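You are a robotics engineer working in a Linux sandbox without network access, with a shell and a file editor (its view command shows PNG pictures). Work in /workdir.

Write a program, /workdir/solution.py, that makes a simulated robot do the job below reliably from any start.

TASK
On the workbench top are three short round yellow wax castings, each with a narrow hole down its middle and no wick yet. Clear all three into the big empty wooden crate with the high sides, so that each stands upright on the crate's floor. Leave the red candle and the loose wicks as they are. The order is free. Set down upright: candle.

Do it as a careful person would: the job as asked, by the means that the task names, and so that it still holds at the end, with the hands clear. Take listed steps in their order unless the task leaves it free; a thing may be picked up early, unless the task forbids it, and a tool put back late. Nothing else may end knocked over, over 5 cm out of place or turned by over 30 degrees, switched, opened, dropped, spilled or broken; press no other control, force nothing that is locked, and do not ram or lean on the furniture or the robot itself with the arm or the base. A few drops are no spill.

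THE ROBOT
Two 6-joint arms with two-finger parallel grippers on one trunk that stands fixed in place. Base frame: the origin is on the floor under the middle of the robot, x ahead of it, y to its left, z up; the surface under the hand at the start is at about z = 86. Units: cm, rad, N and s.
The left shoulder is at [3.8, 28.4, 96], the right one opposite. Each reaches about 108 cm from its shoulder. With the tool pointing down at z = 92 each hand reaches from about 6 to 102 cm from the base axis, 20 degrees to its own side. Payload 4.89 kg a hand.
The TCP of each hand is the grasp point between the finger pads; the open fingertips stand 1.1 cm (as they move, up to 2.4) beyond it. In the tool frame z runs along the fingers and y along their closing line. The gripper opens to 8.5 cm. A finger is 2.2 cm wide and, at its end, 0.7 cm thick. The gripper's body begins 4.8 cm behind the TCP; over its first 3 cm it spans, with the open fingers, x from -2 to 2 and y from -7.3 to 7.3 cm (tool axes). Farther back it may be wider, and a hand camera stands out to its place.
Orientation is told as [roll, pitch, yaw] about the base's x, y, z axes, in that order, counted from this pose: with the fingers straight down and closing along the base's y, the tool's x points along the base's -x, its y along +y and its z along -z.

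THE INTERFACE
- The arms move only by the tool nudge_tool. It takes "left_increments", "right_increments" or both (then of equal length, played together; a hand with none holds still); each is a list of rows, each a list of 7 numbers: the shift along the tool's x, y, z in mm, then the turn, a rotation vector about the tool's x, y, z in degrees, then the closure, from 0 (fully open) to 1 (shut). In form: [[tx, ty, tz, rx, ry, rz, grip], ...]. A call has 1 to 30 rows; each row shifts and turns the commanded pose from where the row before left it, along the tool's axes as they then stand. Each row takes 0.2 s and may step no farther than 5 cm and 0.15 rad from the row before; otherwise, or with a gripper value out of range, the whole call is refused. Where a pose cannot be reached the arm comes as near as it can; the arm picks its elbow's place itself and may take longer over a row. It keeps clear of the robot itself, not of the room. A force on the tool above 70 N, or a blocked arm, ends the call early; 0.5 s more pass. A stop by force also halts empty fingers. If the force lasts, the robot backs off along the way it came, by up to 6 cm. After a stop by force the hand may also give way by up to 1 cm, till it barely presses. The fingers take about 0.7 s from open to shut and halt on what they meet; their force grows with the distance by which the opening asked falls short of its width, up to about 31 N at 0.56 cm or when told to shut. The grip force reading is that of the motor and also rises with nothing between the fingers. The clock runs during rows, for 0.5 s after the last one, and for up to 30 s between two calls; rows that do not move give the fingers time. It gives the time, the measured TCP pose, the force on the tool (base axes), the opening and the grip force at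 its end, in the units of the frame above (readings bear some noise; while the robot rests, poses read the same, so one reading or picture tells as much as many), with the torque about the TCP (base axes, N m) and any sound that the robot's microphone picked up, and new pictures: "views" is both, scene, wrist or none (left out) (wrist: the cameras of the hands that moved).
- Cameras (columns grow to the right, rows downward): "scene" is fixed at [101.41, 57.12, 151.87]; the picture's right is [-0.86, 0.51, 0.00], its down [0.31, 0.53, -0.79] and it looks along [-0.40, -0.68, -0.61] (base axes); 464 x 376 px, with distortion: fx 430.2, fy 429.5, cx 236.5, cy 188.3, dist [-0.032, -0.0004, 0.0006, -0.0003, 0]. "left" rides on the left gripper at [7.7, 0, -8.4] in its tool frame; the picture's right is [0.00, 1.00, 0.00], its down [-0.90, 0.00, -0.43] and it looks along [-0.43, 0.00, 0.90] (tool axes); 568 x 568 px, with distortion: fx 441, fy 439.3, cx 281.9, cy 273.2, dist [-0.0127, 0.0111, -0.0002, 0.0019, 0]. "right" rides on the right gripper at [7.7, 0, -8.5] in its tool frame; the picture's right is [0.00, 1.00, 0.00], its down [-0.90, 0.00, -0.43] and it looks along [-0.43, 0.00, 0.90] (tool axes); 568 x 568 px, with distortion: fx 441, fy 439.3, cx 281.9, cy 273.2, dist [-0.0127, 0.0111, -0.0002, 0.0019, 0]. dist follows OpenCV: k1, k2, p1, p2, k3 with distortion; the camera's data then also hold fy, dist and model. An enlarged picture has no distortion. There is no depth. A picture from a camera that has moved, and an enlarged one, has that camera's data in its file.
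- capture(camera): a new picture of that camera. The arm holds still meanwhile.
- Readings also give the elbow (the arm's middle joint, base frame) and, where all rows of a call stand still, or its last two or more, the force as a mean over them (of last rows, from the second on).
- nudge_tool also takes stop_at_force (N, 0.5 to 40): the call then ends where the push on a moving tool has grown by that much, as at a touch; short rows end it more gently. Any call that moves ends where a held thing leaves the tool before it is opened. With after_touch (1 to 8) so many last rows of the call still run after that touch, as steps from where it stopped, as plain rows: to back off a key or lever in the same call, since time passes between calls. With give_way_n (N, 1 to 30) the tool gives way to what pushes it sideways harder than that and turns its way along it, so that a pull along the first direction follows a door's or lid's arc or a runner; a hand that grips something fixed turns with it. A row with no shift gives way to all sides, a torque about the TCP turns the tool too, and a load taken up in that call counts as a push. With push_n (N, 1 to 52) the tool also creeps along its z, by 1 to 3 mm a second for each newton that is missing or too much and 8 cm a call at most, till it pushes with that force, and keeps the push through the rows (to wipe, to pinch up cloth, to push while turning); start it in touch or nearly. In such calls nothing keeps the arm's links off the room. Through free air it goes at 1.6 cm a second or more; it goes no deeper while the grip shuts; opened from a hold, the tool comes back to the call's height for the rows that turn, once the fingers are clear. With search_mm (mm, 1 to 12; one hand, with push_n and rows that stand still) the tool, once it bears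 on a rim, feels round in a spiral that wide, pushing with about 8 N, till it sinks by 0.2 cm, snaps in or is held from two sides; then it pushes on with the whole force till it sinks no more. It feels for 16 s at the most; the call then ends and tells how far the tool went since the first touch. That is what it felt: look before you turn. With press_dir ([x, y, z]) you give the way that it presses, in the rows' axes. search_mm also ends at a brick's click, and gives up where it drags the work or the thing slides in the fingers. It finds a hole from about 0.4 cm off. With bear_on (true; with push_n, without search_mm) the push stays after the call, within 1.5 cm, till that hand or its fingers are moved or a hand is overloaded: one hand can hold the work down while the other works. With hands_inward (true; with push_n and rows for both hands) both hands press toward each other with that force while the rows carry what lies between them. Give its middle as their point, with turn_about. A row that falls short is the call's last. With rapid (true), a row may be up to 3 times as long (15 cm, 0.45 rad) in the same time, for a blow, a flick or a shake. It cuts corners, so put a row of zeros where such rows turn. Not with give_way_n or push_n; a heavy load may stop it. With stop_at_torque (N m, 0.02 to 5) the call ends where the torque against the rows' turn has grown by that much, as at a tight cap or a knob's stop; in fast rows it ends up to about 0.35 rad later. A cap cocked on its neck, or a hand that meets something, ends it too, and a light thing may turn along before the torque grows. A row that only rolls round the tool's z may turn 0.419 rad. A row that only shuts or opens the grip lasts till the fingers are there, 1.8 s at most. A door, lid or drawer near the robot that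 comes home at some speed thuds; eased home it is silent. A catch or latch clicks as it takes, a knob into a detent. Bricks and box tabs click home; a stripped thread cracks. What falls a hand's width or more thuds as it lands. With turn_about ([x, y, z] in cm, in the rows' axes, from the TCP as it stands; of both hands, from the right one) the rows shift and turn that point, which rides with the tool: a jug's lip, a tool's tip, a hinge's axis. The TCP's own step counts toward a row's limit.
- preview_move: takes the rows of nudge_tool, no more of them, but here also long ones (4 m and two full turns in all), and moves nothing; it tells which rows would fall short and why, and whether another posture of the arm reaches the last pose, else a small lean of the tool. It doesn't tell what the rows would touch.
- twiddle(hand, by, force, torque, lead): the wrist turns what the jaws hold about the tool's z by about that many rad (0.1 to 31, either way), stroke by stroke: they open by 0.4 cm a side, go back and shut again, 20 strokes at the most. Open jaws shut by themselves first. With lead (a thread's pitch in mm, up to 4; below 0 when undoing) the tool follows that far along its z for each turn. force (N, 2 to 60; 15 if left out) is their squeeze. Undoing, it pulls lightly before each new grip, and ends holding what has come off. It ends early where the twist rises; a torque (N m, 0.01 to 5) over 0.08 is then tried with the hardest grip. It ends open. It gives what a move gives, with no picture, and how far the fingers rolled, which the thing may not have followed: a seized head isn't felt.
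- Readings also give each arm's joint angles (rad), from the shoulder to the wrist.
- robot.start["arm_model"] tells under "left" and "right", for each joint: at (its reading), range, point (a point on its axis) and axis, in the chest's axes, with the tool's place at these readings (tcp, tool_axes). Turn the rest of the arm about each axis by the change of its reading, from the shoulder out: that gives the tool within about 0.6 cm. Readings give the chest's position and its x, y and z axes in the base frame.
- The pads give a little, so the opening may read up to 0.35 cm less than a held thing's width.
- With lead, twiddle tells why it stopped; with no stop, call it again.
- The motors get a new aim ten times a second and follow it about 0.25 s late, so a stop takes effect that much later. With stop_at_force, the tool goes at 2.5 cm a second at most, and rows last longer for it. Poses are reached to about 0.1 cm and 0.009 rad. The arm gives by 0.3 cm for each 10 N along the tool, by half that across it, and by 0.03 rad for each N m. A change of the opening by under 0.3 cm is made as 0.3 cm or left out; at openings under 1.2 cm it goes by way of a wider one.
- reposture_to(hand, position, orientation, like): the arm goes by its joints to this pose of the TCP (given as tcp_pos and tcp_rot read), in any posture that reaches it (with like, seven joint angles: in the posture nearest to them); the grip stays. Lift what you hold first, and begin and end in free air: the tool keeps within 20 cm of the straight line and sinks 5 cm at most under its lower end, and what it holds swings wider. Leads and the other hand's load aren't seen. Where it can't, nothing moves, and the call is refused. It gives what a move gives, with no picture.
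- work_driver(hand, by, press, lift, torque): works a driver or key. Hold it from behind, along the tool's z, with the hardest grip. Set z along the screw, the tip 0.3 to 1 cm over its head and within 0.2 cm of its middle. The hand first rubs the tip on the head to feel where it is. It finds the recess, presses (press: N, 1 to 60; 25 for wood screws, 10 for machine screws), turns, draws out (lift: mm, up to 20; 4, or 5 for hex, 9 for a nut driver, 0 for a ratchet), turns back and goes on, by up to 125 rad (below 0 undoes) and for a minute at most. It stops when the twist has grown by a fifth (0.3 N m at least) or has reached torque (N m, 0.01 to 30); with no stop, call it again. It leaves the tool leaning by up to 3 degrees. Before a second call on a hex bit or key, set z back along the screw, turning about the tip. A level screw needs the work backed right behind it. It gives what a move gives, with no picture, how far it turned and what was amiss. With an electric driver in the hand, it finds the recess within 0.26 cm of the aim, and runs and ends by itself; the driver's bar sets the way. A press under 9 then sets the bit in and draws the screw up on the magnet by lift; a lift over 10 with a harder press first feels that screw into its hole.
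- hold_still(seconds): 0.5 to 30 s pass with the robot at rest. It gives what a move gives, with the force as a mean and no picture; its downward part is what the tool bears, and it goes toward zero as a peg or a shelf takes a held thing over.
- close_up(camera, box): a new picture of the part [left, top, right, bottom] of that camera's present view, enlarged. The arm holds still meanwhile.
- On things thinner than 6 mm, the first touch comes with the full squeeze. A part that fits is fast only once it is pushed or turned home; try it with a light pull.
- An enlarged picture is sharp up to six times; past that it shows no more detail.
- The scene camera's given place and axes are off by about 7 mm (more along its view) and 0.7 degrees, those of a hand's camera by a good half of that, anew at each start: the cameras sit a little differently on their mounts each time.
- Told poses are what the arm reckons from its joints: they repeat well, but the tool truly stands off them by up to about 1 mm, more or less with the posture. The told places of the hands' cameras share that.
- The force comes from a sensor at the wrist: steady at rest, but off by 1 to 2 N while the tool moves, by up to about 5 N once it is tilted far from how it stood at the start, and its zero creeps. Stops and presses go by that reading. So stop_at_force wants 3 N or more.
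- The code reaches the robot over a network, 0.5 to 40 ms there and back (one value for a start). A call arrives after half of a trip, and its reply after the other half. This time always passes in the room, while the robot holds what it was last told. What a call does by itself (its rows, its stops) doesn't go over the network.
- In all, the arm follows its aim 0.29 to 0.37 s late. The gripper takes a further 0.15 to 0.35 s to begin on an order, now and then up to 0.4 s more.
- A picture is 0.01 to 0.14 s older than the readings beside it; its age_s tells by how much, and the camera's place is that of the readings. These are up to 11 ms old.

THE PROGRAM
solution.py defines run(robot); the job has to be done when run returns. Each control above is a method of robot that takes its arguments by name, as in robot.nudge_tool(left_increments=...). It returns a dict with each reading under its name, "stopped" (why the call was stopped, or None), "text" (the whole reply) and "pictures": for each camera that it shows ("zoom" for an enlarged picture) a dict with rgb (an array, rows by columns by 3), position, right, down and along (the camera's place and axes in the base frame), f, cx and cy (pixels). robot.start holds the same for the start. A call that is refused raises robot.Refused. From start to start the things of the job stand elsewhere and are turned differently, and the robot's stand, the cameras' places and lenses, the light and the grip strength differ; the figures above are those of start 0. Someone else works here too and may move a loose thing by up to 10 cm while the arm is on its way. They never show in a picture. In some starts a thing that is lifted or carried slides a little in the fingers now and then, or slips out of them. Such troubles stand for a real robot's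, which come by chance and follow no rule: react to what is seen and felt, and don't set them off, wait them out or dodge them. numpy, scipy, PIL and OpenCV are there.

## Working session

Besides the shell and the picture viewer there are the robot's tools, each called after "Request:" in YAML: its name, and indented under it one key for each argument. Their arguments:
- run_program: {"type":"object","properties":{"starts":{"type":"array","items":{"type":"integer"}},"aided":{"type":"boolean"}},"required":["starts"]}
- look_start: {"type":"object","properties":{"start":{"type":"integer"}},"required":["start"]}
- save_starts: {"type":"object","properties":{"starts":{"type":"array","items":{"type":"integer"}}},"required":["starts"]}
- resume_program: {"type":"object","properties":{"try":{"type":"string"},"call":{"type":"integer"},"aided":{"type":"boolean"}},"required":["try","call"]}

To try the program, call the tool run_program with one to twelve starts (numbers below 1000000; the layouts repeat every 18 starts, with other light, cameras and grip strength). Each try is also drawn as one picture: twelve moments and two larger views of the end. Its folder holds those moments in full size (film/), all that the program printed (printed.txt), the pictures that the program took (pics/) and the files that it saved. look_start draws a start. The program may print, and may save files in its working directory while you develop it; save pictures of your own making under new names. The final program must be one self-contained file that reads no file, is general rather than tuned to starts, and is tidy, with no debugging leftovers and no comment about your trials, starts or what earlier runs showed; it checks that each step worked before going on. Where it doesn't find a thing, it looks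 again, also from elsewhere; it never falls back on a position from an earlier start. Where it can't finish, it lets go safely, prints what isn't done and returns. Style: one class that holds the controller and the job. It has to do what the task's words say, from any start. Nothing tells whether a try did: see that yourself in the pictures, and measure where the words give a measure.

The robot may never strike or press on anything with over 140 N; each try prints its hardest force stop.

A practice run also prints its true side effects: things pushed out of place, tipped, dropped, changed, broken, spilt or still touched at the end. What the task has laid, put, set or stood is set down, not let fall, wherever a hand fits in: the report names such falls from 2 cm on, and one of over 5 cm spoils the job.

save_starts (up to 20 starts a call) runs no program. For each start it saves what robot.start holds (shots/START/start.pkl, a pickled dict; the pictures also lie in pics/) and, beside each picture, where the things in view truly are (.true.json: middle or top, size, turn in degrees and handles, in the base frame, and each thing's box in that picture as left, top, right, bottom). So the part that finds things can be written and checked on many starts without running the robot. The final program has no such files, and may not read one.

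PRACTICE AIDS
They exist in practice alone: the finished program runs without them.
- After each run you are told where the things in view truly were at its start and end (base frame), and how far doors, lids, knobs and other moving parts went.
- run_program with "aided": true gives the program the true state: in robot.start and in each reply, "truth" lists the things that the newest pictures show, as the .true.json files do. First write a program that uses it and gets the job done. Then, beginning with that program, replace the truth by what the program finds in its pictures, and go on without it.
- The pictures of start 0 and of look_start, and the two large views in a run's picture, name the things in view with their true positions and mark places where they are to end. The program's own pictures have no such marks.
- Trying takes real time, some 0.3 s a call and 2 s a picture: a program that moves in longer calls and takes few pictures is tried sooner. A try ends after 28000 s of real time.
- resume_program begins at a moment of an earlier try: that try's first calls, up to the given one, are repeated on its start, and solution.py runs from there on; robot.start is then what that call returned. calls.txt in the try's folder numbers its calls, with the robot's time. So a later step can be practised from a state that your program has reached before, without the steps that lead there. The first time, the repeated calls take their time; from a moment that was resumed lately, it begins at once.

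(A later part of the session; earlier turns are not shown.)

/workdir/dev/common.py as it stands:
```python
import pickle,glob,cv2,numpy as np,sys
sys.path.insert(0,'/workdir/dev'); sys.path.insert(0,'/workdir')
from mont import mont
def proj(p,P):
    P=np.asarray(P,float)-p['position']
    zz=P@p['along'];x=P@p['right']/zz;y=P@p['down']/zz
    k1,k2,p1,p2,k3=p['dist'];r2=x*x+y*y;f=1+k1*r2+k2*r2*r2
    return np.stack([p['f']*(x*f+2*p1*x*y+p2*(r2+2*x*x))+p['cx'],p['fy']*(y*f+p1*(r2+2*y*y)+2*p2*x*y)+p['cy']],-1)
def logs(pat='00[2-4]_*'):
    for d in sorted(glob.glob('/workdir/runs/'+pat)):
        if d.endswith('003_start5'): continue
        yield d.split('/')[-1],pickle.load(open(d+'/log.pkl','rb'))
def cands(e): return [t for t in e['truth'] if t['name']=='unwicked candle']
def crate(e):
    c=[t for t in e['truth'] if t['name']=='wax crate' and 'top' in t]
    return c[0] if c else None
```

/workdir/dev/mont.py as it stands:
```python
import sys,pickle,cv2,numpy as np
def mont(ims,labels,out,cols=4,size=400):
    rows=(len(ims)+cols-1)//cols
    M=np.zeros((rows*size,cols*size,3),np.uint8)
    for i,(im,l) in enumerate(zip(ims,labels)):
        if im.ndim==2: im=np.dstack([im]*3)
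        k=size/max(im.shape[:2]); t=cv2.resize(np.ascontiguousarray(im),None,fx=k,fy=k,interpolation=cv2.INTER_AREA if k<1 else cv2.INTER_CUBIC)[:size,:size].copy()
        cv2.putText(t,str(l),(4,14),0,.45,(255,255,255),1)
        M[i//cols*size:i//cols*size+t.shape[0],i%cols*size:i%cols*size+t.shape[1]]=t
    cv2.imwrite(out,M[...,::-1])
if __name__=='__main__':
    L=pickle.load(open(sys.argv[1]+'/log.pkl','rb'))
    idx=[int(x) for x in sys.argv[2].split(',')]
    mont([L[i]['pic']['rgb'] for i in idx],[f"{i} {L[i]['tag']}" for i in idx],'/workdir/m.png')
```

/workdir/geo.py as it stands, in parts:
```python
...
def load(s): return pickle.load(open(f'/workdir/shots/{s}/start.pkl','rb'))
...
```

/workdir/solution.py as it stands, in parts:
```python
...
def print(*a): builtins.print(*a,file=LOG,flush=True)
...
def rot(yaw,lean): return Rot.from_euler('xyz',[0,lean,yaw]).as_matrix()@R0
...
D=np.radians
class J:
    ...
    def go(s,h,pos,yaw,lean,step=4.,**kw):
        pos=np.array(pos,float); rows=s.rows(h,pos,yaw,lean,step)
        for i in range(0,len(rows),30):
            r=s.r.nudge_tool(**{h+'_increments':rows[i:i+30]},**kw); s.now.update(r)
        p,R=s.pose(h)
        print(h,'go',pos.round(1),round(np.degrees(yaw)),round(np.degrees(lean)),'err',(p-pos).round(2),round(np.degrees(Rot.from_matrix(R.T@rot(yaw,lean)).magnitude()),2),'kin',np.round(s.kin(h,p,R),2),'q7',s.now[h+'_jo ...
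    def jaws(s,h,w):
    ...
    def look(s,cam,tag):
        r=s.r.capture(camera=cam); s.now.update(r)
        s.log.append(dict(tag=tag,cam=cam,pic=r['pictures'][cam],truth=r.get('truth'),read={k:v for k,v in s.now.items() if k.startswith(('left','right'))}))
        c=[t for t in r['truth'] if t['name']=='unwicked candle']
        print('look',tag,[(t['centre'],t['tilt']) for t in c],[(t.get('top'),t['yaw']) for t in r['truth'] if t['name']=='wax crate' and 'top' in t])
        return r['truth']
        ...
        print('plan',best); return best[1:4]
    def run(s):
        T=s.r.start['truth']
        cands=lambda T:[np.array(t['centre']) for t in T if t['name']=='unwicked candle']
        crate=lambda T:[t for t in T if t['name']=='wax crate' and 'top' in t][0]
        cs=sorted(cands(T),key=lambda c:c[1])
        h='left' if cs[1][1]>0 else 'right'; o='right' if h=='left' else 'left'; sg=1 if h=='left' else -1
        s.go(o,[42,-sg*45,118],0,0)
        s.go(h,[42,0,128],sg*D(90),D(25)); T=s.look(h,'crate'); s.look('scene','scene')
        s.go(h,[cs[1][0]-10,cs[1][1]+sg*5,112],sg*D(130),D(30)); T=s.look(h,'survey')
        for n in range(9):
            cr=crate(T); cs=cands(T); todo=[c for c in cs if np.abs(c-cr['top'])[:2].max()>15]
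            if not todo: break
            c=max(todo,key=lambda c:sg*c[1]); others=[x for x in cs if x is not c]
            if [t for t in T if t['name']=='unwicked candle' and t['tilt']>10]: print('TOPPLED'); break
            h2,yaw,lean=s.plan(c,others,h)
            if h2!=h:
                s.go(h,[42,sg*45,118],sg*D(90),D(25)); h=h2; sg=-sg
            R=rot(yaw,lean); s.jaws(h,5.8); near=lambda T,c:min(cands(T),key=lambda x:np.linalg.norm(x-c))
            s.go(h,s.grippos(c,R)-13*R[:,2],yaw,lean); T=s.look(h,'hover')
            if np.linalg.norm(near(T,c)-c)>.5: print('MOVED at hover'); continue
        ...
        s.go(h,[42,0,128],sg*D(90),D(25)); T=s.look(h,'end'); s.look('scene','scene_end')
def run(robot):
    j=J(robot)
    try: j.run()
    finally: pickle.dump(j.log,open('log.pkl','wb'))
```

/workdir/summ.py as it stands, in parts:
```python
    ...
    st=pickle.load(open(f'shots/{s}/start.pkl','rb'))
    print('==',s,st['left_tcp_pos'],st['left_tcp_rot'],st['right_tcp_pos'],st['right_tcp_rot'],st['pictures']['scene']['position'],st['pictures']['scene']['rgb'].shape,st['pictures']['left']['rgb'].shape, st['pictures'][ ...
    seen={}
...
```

View /workdir/m.png

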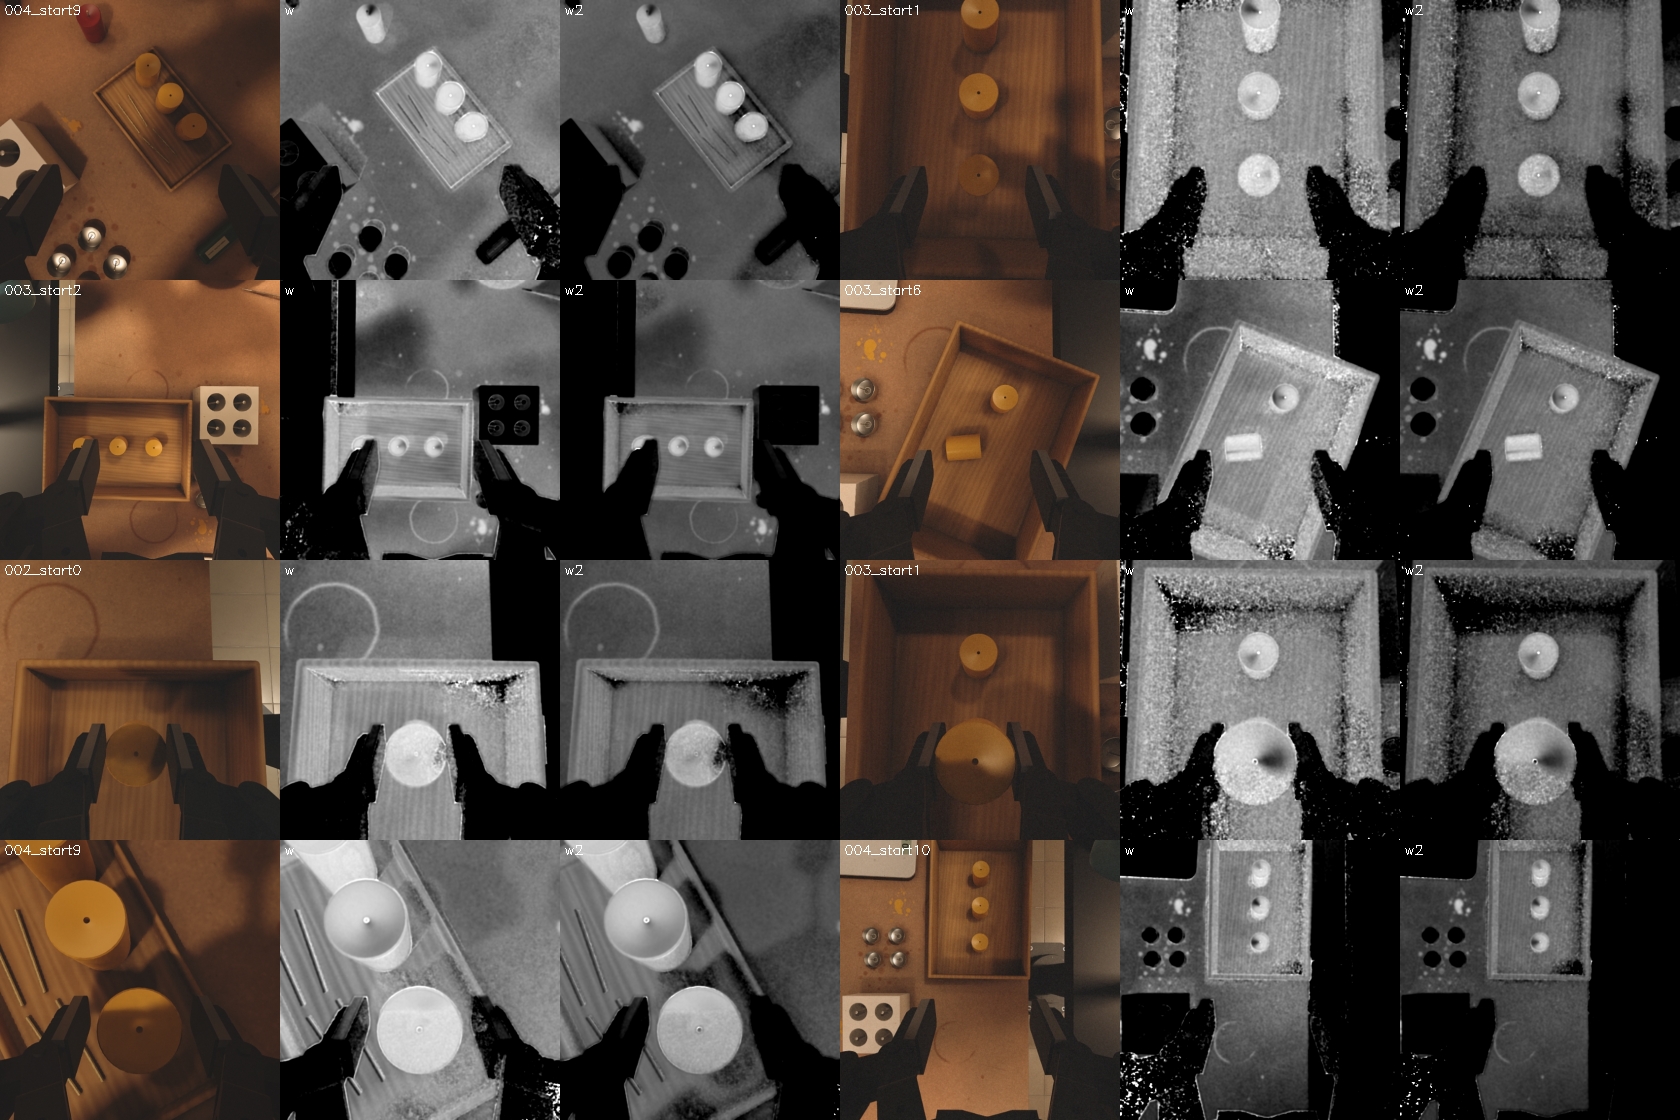

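```bash
cd /workdir; cp solution.py dev/aided1.py; cat > dev/perc.py <<'E'
import numpy as np, cv2
from types import SimpleNamespace
UP=np.array([0,0,1.])
def unit(v): return v/(np.linalg.norm(v,axis=-1,keepdims=True)+1e-9)
def dot(a,b): return (a*b).sum(-1)
class P:
    TOP_R,FOOT_R,H=1.85,1.68,5.15
    rng=np.random.default_rng(0)
    def view(s,pic):
        rgb=cv2.GaussianBlur(pic['rgb'].astype(np.float32),(0,0),1.3)
        light=(rgb/255)**2.2
        black=np.percentile(light[::3,::3].reshape(-1,3),1,axis=0)
        r,g,b=np.moveaxis(np.maximum(light-0.9*black,1e-4)**(1/2.2),-1,0)
        wax=1-b/r
        red=np.clip((0.5-g/r)/0.08,0,1)
        v=SimpleNamespace(**pic)
        v.wax=(np.clip(wax,0.55,1)*(1-red)+0.55*red).astype('f4')
        v.glow=np.log(r+0.05).astype('f4')
        dark=((wax<0.45)&(r<0.3)).astype('u1')
        v.dark=cv2.dilate(cv2.morphologyEx(dark,cv2.MORPH_OPEN,np.ones((5,5))),np.ones((5,5)))
        v.maps=np.dstack([v.wax,v.glow,1-v.dark.astype('f4')])
        return v
    def project(s,v,pts):
        d=pts-v.position; z=np.maximum(d@v.along,1e-3); x,y=np.clip(d@v.right/z,-1.5,1.5),np.clip(d@v.down/z,-1.5,1.5)
        k1,k2,p1,p2,_=v.dist; r2=x*x+y*y; k=1+k1*r2+k2*r2*r2
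        return v.f*(x*k+2*p1*x*y+p2*(r2+2*x*x))+v.cx, v.fy*(y*k+p1*(r2+2*y*y)+2*p2*x*y)+v.cy
    def sample(s,v,pts):
        x,y=s.project(v,pts)
        return np.moveaxis(cv2.remap(v.maps,x.astype('f4'),y.astype('f4'),cv2.INTER_LINEAR),-1,0)
    def outline(s,eye,c,a):
        c,a=c[:,None],a[:,None]; e=eye-c
        u=unit(np.cross(a,e)+1e-6); w=np.cross(u,a); taper=(s.TOP_R-s.FOOT_R)/s.H
        ang=(np.arange(28)[:,None]+.5)*2*np.pi/28; ring=np.cos(ang)*w+np.sin(ang)*u
        pts,out,wt,inner=[],[],[],[]
        for end,rad in((1,s.TOP_R),(-1,s.FOOT_R)):
            p=c+end*s.H/2*a+rad*ring; sight=unit(eye-p)
            n=np.cross(np.cross(a,ring),sight); ln=np.linalg.norm(n,axis=-1)*rad*2*np.pi/28
            face,side=dot(end*a,sight)>0,dot(ring-taper*a,sight)>0
            pts.append(p); out.append(unit(n)*np.sign(dot(n,ring+end*a))[...,None]); wt.append(ln*(face!=side)); inner.append(ln*(face&side))
        cs=((s.TOP_R+s.FOOT_R)/2+taper*dot(a,e))/(dot(w,e)+1e-9); t=(np.arange(10)[:,None]-4.5)/10*s.H
        for sg in(1,-1):
            k=np.clip(cs,-1,1)[...,None]; n=k*w+sg*np.sqrt(1-k*k)*u
            p=c+t*a+((s.TOP_R+s.FOOT_R)/2+taper*t)*n
            pts.append(p); out.append(np.broadcast_to(n,p.shape)); ln=np.linalg.norm(np.cross(a,unit(eye-p)),axis=-1)*s.H/10*(np.abs(cs)<1); wt.append(ln); inner.append(0*ln)
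        return [np.concatenate(x,1) for x in(pts,out,wt,inner)]
    def match(s,v,c,a,gap=0.0):
        p,n,w,inner=s.outline(v.position,c,a)
        px=np.linalg.norm(c-v.position,axis=1)[:,None,None]/v.f
        tot=0
        for k in(2*px+gap/2,4*px+gap):
            i,o=s.sample(v,p-k*n),s.sample(v,p+k*n); seen=i[2]*o[2]
            col=np.tanh((i[0]-o[0])/0.12)*np.clip((i[0]-0.68)/0.08,0,1); ed=np.tanh(np.abs(i[1]-o[1])/0.25)
            tot=tot+((w*seen*(col+0.25*ed)).sum(1))/np.maximum((w*seen).sum(1),0.6*w.sum(1))
        return tot/2
    def climb(s,score,start,spread,rounds=9,n=48):
        best,spread=np.array(start,float),np.array(spread,float)
        for _ in range(rounds):
            x=best+spread*s.rng.standard_normal((n,len(best))); x[0]=best
            sc=score(x); o=np.argsort(-sc)[:n//8]; best=x[o].mean(0); spread=0.45*spread+0.55*x[o].std(0)
        return best,float(score(best[None])[0])
E
cat > dev/t1.py <<'E'
from common import *
from perc import *
from scipy.spatial.transform import Rotation as Rot
s=P()
A=dict(logs())
# shape from lying and oblique views
for n,tag,k in[('003_start6','placed',-1),('003_start6','end',0),('004_start15','survey',0),('004_start8','hover',0),('003_start2','hover',0)]:
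    e=[e for e in A[n] if e['tag']==tag][k]; v=s.view(e['pic'])
    for t in cands(e):
        c=np.array(t['centre']); u,w=s.project(v,c)
        if not(30<u<540 and 30<w<540): continue
        res=[]
        for fr in(1.5,1.55,1.6,1.65,1.7,1.75,1.8,1.85):
            s.FOOT_R=fr; best=0
            for a0 in([[0,0,1.]] if t['tilt']<10 else [[1,0,0.],[-1,0,0]]):
                x,sc=s.climb(lambda x:s.match(v,x[:,:3],unit(x[:,3:])),[*c,*a0],[.2,.2,.3]+[.1*(t['tilt']>10)]*3,14,96); best=max(best,sc)
            res.append(best)
        print(n,tag,t['tilt'],np.round(res,2))
s.FOOT_R=1.68
for n,L in A.items():
    out=[]
    for tag in('hover','pre','around','gripped'):
        E=[]
        for e in L:
            if e['tag']!=tag: continue
            v=s.view(e['pic']); h=e['cam']; tcp=np.array(e['read'][h+'_tcp_pos'])
            c=min([np.array(t['centre']) for t in cands(e)],key=lambda c:np.linalg.norm(c-tcp-[0,0,-1]-({'hover':13,'pre':5}.get(tag,0))*unit(.9*v.along+.43*v.down)))
            x,sc=s.climb(lambda x:s.match(v,x,np.tile(UP,(len(x),1))),c,[.3,.3,.4],12)
            E.append([(x-c)@v.right,(x-c)@v.down,(x-c)@v.along,sc])
        out.append('%5.2f %5.2f %5.2f|%.2f|%.2f'%(*np.mean(E,0)[:3],np.std(E,0)[:3].max(),np.min(E,0)[3]))
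    print(n[4:].ljust(8),'  '.join(out))
E
python3 dev/t1.py
```

```text
003_start6 placed 0 [0.69 0.69 0.7  0.75 0.75 0.76 0.76 0.78]
003_start6 placed 90 [0.92 0.91 0.93 0.94 0.95 0.96 0.97 0.97]
003_start6 end 0 [0.63 0.63 0.63 0.65 0.66 0.66 0.67 0.67]
003_start6 end 90 [0.94 0.95 0.96 0.97 0.98 0.98 0.98 0.98]
004_start15 survey 0 [0.83 0.87 0.86 0.91 0.91 0.92 0.95 0.95]
004_start15 survey 0 [0.81 0.84 0.85 0.88 0.89 0.89 0.89 0.91]
004_start15 survey 0 [0.88 0.87 0.88 0.9  0.91 0.91 0.92 0.92]
004_start8 hover 0 [0.91 0.92 0.93 0.96 0.97 0.96 0.96 0.95]
004_start8 hover 0 [0.8  0.83 0.85 0.85 0.87 0.87 0.87 0.88]
004_start8 hover 0 [0.62 0.64 0.66 0.7  0.72 0.73 0.75 0.77]
003_start2 hover 0 [0.63 0.63 0.69 0.68 0.67 0.7  0.7  0.71]
003_start2 hover 0 [0.82 0.8  0.78 0.81 0.84 0.83 0.84 0.85]
start0   -0.21  0.26 -0.98|0.16|0.89  -0.20  0.14 -0.62|0.04|1.04  -0.19  0.02 -0.51|0.03|0.88  -0.21  0.04 -0.51|0.03|0.72
start1   -0.19  0.19 -0.83|0.12|0.83  -0.20  0.05 -0.29|0.07|0.99  -0.20  0.04 -0.04|0.01|0.96  -0.21 -0.04 -0.10|0.06|0.90
start2    0.62  0.03 -0.65|0.20|0.83   0.55 -0.23  0.14|0.02|0.95   0.49 -0.27  0.38|0.03|1.01   0.45 -0.28  0.38|0.04|1.00
start3    0.35  0.16 -0.69|0.36|0.75   0.34  0.13 -0.62|0.03|0.83   0.32  0.10 -0.35|0.01|0.95   0.31  0.04 -0.39|0.04|0.98
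start4    0.46  0.27 -0.85|0.44|0.84   0.41  0.16 -0.63|0.02|1.00   0.41  0.13 -0.43|0.02|0.93   0.41  0.08 -0.44|0.05|0.88
start6    0.02  0.45 -0.77|0.21|0.92  -0.03  0.42 -0.31|0.20|0.78   0.15  0.27  0.00|0.03|0.92   0.18  0.23 -0.08|0.06|0.83
start0   -0.23  0.30 -1.09|0.07|0.89  -0.21  0.13 -0.53|0.04|0.79  -0.20  0.09 -0.40|0.04|0.80  -0.13  0.08 -0.40|0.18|0.61
start10   0.15 -0.03 -0.50|0.11|0.94   0.17 -0.27  0.18|0.11|1.00   0.20 -0.35  0.31|0.04|0.95   0.17 -0.36  0.19|0.05|0.84
start12  -0.32  0.21 -0.32|0.15|0.96  -0.29 -0.01  0.51|0.06|1.06  -0.23 -0.12  0.69|0.06|0.96  -0.23 -0.05  0.75|0.10|0.72
start15  -0.02  0.02 -0.93|0.15|0.93  -0.02 -0.04 -0.44|0.02|1.02  -0.05 -0.10 -0.26|0.04|0.85  -0.04 -0.13 -0.32|0.13|0.65
start6    0.01  0.45 -0.78|0.25|0.96   0.11  0.31 -0.25|0.06|1.07   0.17  0.27  0.02|0.04|0.87   0.19  0.26 -0.07|0.04|0.79
start7   -0.42  0.05 -0.67|0.18|0.93  -0.35 -0.10 -0.19|0.04|1.02  -0.31 -0.18  0.06|0.05|1.00  -0.35 -0.16  0.01|0.07|0.92
start8    0.19 -0.24 -0.80|0.09|0.94   0.27 -0.40 -0.09|0.02|1.05   0.28 -0.45  0.09|0.04|0.94   0.27 -0.43  0.05|0.03|0.78
start9    0.04 -0.56 -1.19|0.10|0.85   0.03 -0.72 -0.57|0.08|1.00   0.06 -0.75 -0.39|0.01|1.02   0.00 -0.79 -0.39|0.04|0.88
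```

```bash
cd /workdir; tail -3 runs/003_start6/calls.txt | cut -c1-150; python3 - <<'E'
s=open('dev/aided1.py').read()
i=s.index("    def run(s):")
s=s[:i]+'''    def run(s):
        h='left'; s.grip[h]=0
        c=np.array([35.0,1.9,88.3])
        for yaw,lean,d,off in[(180-15,25,0,[-9,0,16]),(0,0,0,[-6,0,14]),(165,-5,0,[9,0,16]),(90,25,0,[0,0,18])]:
            R=rot(D(yaw),D(lean)); eye=c+np.array(off)+[0,0,4]; p=eye-R@[7.7,0,-8.4]
            p[2]=max(p[2],98)
            s.go(h,p,D(yaw),D(lean)); s.look(h,'end'); pic=s.log[-1]['pic']
            d=c-pic['position']; z=d@pic['along']; u=pic['f']*(d@pic['right'])/z+pic['cx']; v=pic['f']*(d@pic['down'])/z+pic['cy']
            try:
                r=s.r.close_up(camera=h,box=[int(max(0,u-80)),int(max(0,v-80)),int(min(567,u+80)),int(min(567,v+80))]); s.log.append(dict(tag='zoom',pic=r['pictures']['zoom']))
            except s.r.Refused as e: print(e)
'''+s[s.index("def run(robot)"):]
open('solution.py','w').write(s)
E
```

```text
53 54.6 s nudge_tool
54 54.6 s capture
55 54.6 s capture
```

Request:
resume_program:
  try: "003_start6"
  call: 54
  aided: true

```text
start 6: the program ran to its end; ended at 84 s after 14 calls; force stops 0; side effects: blank tipped; picture: runs/005_start6/film.png
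truly, at the start (base frame, cm): unwicked candle middle [81.8, 13.0, 89.0], turned -90.0 degrees; unwicked candle middle [81.4, 7.4, 89.0], turned -59.0 degrees; unwicked candle middle [80.0, -2.1, 89.0], turned -67.0 degrees; nail middle [52.7, 15.8, 90.2], turned -90.0 degrees; nail middle [58.3, 15.8, 90.2], turned -90.0 degrees; nail middle [52.7, 10.2, 90.2], turned -90.0 degrees; silicone candle mould middle [55.5, 13.0, 89.4], turned -90.0 degrees; first mould cavity middle [52.7, 15.8, 87.1], slid to -0.0 (shut 0.0, open 0.0); kitchen scale middle [58.0, -30.0, 86.9], turned -93.0 degrees; nail middle [58.3, 10.2, 90.2], turned -90.0 degrees; third mould cavity middle [58.3, 15.8, 87.1], slid to -0.0 (shut 0.0, open 0.0); second mould cavity middle [52.7, 10.2, 87.1], slid to -0.0 (shut 0.0, open 0.0); wicked tealight cup middle [58.1, -7.3, 87.3], turned -90.0 degrees; wicked tealight cup middle [51.9, -7.3, 87.3], turned -90.0 degrees; kitchen scale tare button middle [49.1, -35.1, 87.9], slid to -0.0 (shut 0.0, open 0.2); long gas lighter middle [79.5, -15.0, 87.0], turned -90.0 degrees
truly, at the end (base frame, cm): unwicked candle middle [28.9, -5.7, 89.0], turned -110.0 degrees; wax crate top [31.7, 2.1, 86.3], turned -111.0 degrees; unwicked candle middle [35.0, 1.9, 88.3], turned -84.0 degrees; unwicked candle middle [80.0, -2.1, 89.0], turned -67.0 degrees; wax crate middle [31.7, 2.1, 89.5], turned -111.0 degrees; nail middle [52.7, 10.2, 90.2], turned -90.0 degrees; wicked tealight cup middle [51.5, -1.5, 87.3], turned -90.0 degrees; nail middle [52.7, 15.8, 90.2], turned -90.0 degrees; silicone candle mould middle [55.5, 13.0, 89.4], turned -90.0 degrees; wicked tealight cup middle [51.9, -7.3, 87.3], turned -90.0 degrees; wicked tealight cup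 middle [57.7, -1.5, 87.3], turned -90.0 degrees; nail middle [58.3, 15.8, 90.2], turned -90.0 degrees; wicked tealight cup middle [58.1, -7.3, 87.3], turned -90.0 degrees; kitchen scale tare button middle [49.1, -35.1, 87.9], slid to -0.0 (shut 0.0, open 0.2); kitchen scale middle [58.0, -30.0, 86.9], turned -93.0 degrees; waxed wick middle [74.8, 9.5, 86.5], turned -4.0 degrees
truly, parts that move: first mould cavity slides from 0 (shut) to 0 (open) mm: -0 at the start, -0 to -0 on the way, -0 at the end; third mould cavity slides from 0 (shut) to 0 (open) mm: -0 at the start, -0 to -0 on the way, -0 at the end; second mould cavity slides from 0 (shut) to 0 (open) mm: -0 at the start, -0 to -0 on the way, -0 at the end; kitchen scale tare button slides from 0 (shut) to 2 (open) mm: -0 at the start, -0 to -0 on the way, -0 at the end; lighter trigger slides from 0 (shut) to 5 (open) mm: -0 at the start, -0 to -0 on the way, -0 at the end
```

```bash
cd /workdir; python3 dev/mont.py runs/005_start6 0,1,2,3,4,5,6,7
```

```text
(no output)
```

View /workdir/m.png

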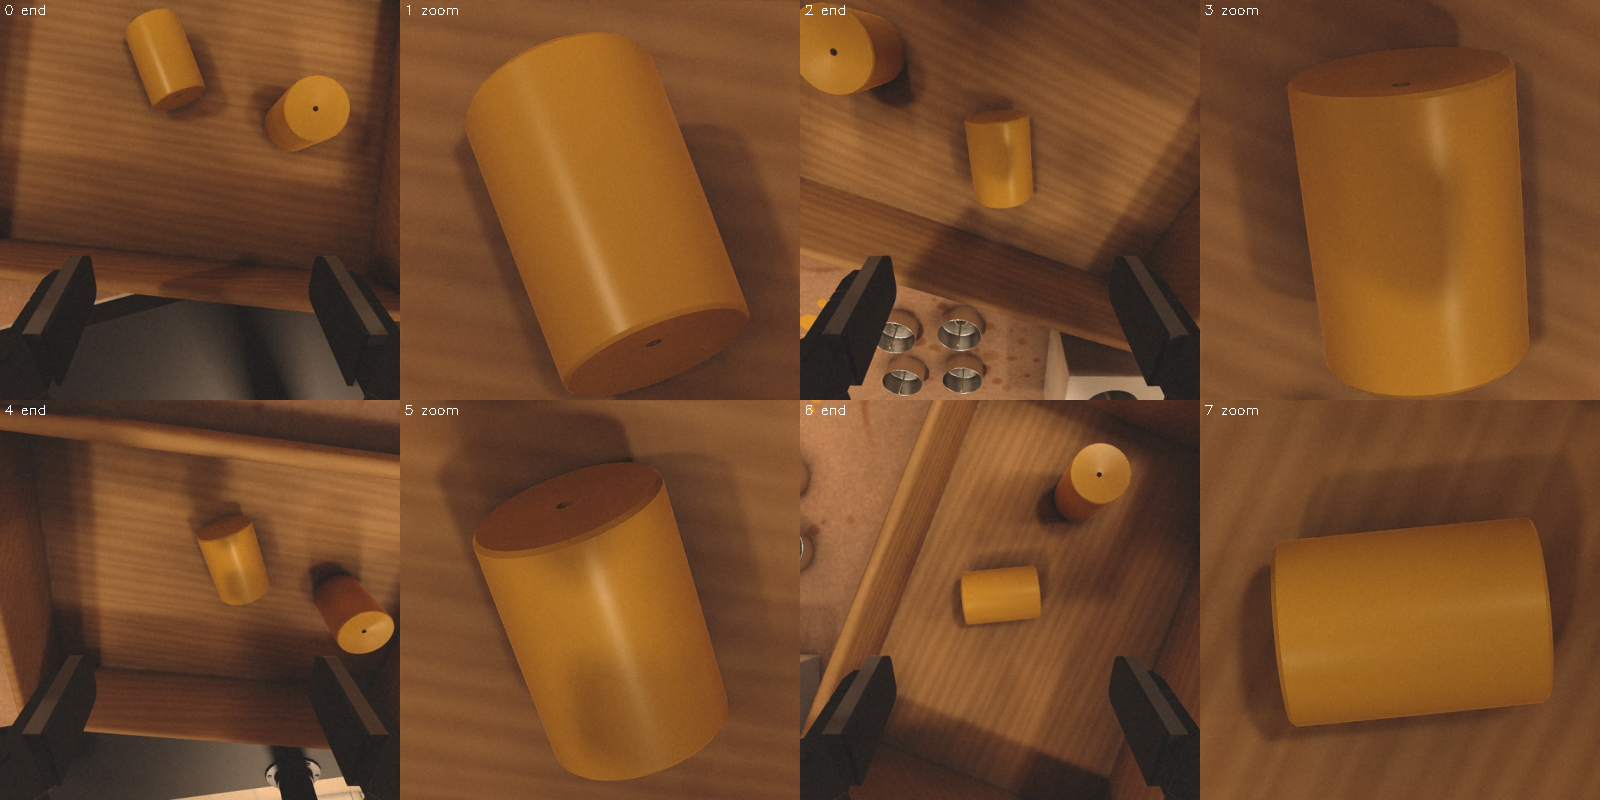

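```bash
cd /workdir; cat > dev/t2.py <<'E'
from common import *
from perc import *
from scipy.spatial.transform import Rotation as Rot
s=P(); s.FOOT_R=1.85
R0=np.diag([-1.,1,-1])
def pose(rd,h): return np.array(rd[h+'_tcp_pos']),Rot.from_euler('xyz',rd[h+'_tcp_rot']).as_matrix()@R0
def edges(w):
    y=w/2; tip=np.sqrt(5.75**2-(y-0.57)**2)-3.3; P=[];N=[]
    for sg in(1,-1):
        for t in np.linspace(.15,.85,8):
            P+=[[1.1,sg*(y+.6*t),tip],[1.1-2.2*t,sg*y,tip],[-1.1,sg*y,tip-3.4*t],[1.1,sg*(y+.7),tip-1.5*t]]
            N+=[[.7,0,.7],[0,-sg*.7,.7],[-.5,-sg*.85,0],[.3,sg*.95,0]]
    return np.array(P),np.array(N)
if __name__=='__main__':
  ims=[]
  for st,h in[(0,'left'),(9,'right'),(2,'right'),(12,'left')]:
    S=pickle.load(open(f'shots/{st}/start.pkl','rb')); p,R=pose(S,h); v=s.view(S['pictures'][h]); E,N=edges(S[h+'_opening'])
    x,y=s.project(v,p+E@R.T); im=np.clip(cv2.resize(v.rgb,None,fx=3,fy=3,interpolation=cv2.INTER_CUBIC)*1.6,0,255).astype('u1')
    for a,b in zip(x,y): cv2.circle(im,(int(a*3+1),int(b*3+1)),2,(0,255,0),-1)
    ims+=[im[960:1660,:700],im[960:1660,-700:]]
  mont(ims,range(8),'m.png',4,400)
  for st in range(18):
    S=pickle.load(open(f'shots/{st}/start.pkl','rb')); o=[]
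    for c in('scene','left','right'):
        rgb=cv2.GaussianBlur(S['pictures'][c]['rgb'].astype('f4'),(0,0),1.3); l=(rgb/255)**2.2; bl=np.percentile(l.reshape(-1,3),1,axis=0)
        r,g,b=np.moveaxis(np.maximum(l-.9*bl,1e-4)**(1/2.2),-1,0); m=(b<.62*r)&(r>.25)
        o.append('%.2f %.2f r%.2f k%d'%(np.median((b/r)[m]),np.median((g/r)[m]),np.median(r[m]),255*bl[2]**(1/2.2)))
    print(st,' | '.join(o))
E
python3 dev/t2.py
```

```text
0 0.39 0.65 r0.51 k29 | 0.39 0.66 r0.57 k28 | 0.36 0.63 r0.55 k32
1 0.39 0.64 r0.48 k31 | 0.35 0.60 r0.50 k28 | 0.37 0.62 r0.43 k30
2 0.39 0.66 r0.55 k27 | 0.39 0.67 r0.55 k28 | 0.38 0.66 r0.56 k28
3 0.34 0.66 r0.61 k30 | 0.37 0.64 r0.55 k25 | 0.34 0.62 r0.51 k27
4 0.39 0.65 r0.52 k30 | 0.39 0.65 r0.52 k30 | 0.35 0.63 r0.51 k27
5 0.37 0.63 r0.43 k29 | 0.37 0.63 r0.46 k29 | 0.34 0.61 r0.43 k27
6 0.43 0.70 r0.53 k29 | 0.40 0.65 r0.68 k31 | 0.41 0.68 r0.57 k34
7 0.41 0.68 r0.47 k29 | 0.38 0.64 r0.62 k30 | 0.36 0.62 r0.47 k25
8 0.39 0.67 r0.48 k28 | 0.37 0.64 r0.64 k35 | 0.36 0.65 r0.47 k32
9 0.41 0.67 r0.41 k30 | 0.45 0.70 r0.44 k35 | 0.36 0.61 r0.41 k26
10 0.42 0.67 r0.50 k32 | 0.40 0.65 r0.56 k26 | 0.37 0.66 r0.47 k28
11 0.40 0.68 r0.55 k33 | 0.40 0.67 r0.54 k29 | 0.40 0.67 r0.55 k33
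12 0.43 0.68 r0.55 k32 | 0.40 0.66 r0.64 k33 | 0.38 0.64 r0.50 k27
13 0.37 0.64 r0.55 k28 | 0.36 0.63 r0.59 k25 | 0.33 0.60 r0.54 k27
14 0.40 0.67 r0.52 k29 | 0.39 0.66 r0.66 k38 | 0.37 0.65 r0.52 k28
15 0.37 0.65 r0.54 k32 | 0.37 0.65 r0.60 k31 | 0.37 0.64 r0.54 k31
16 0.40 0.68 r0.52 k33 | 0.38 0.65 r0.64 k35 | 0.36 0.64 r0.52 k27
17 0.36 0.62 r0.53 k28 | 0.36 0.62 r0.57 k31 | 0.37 0.65 r0.40 k25
```

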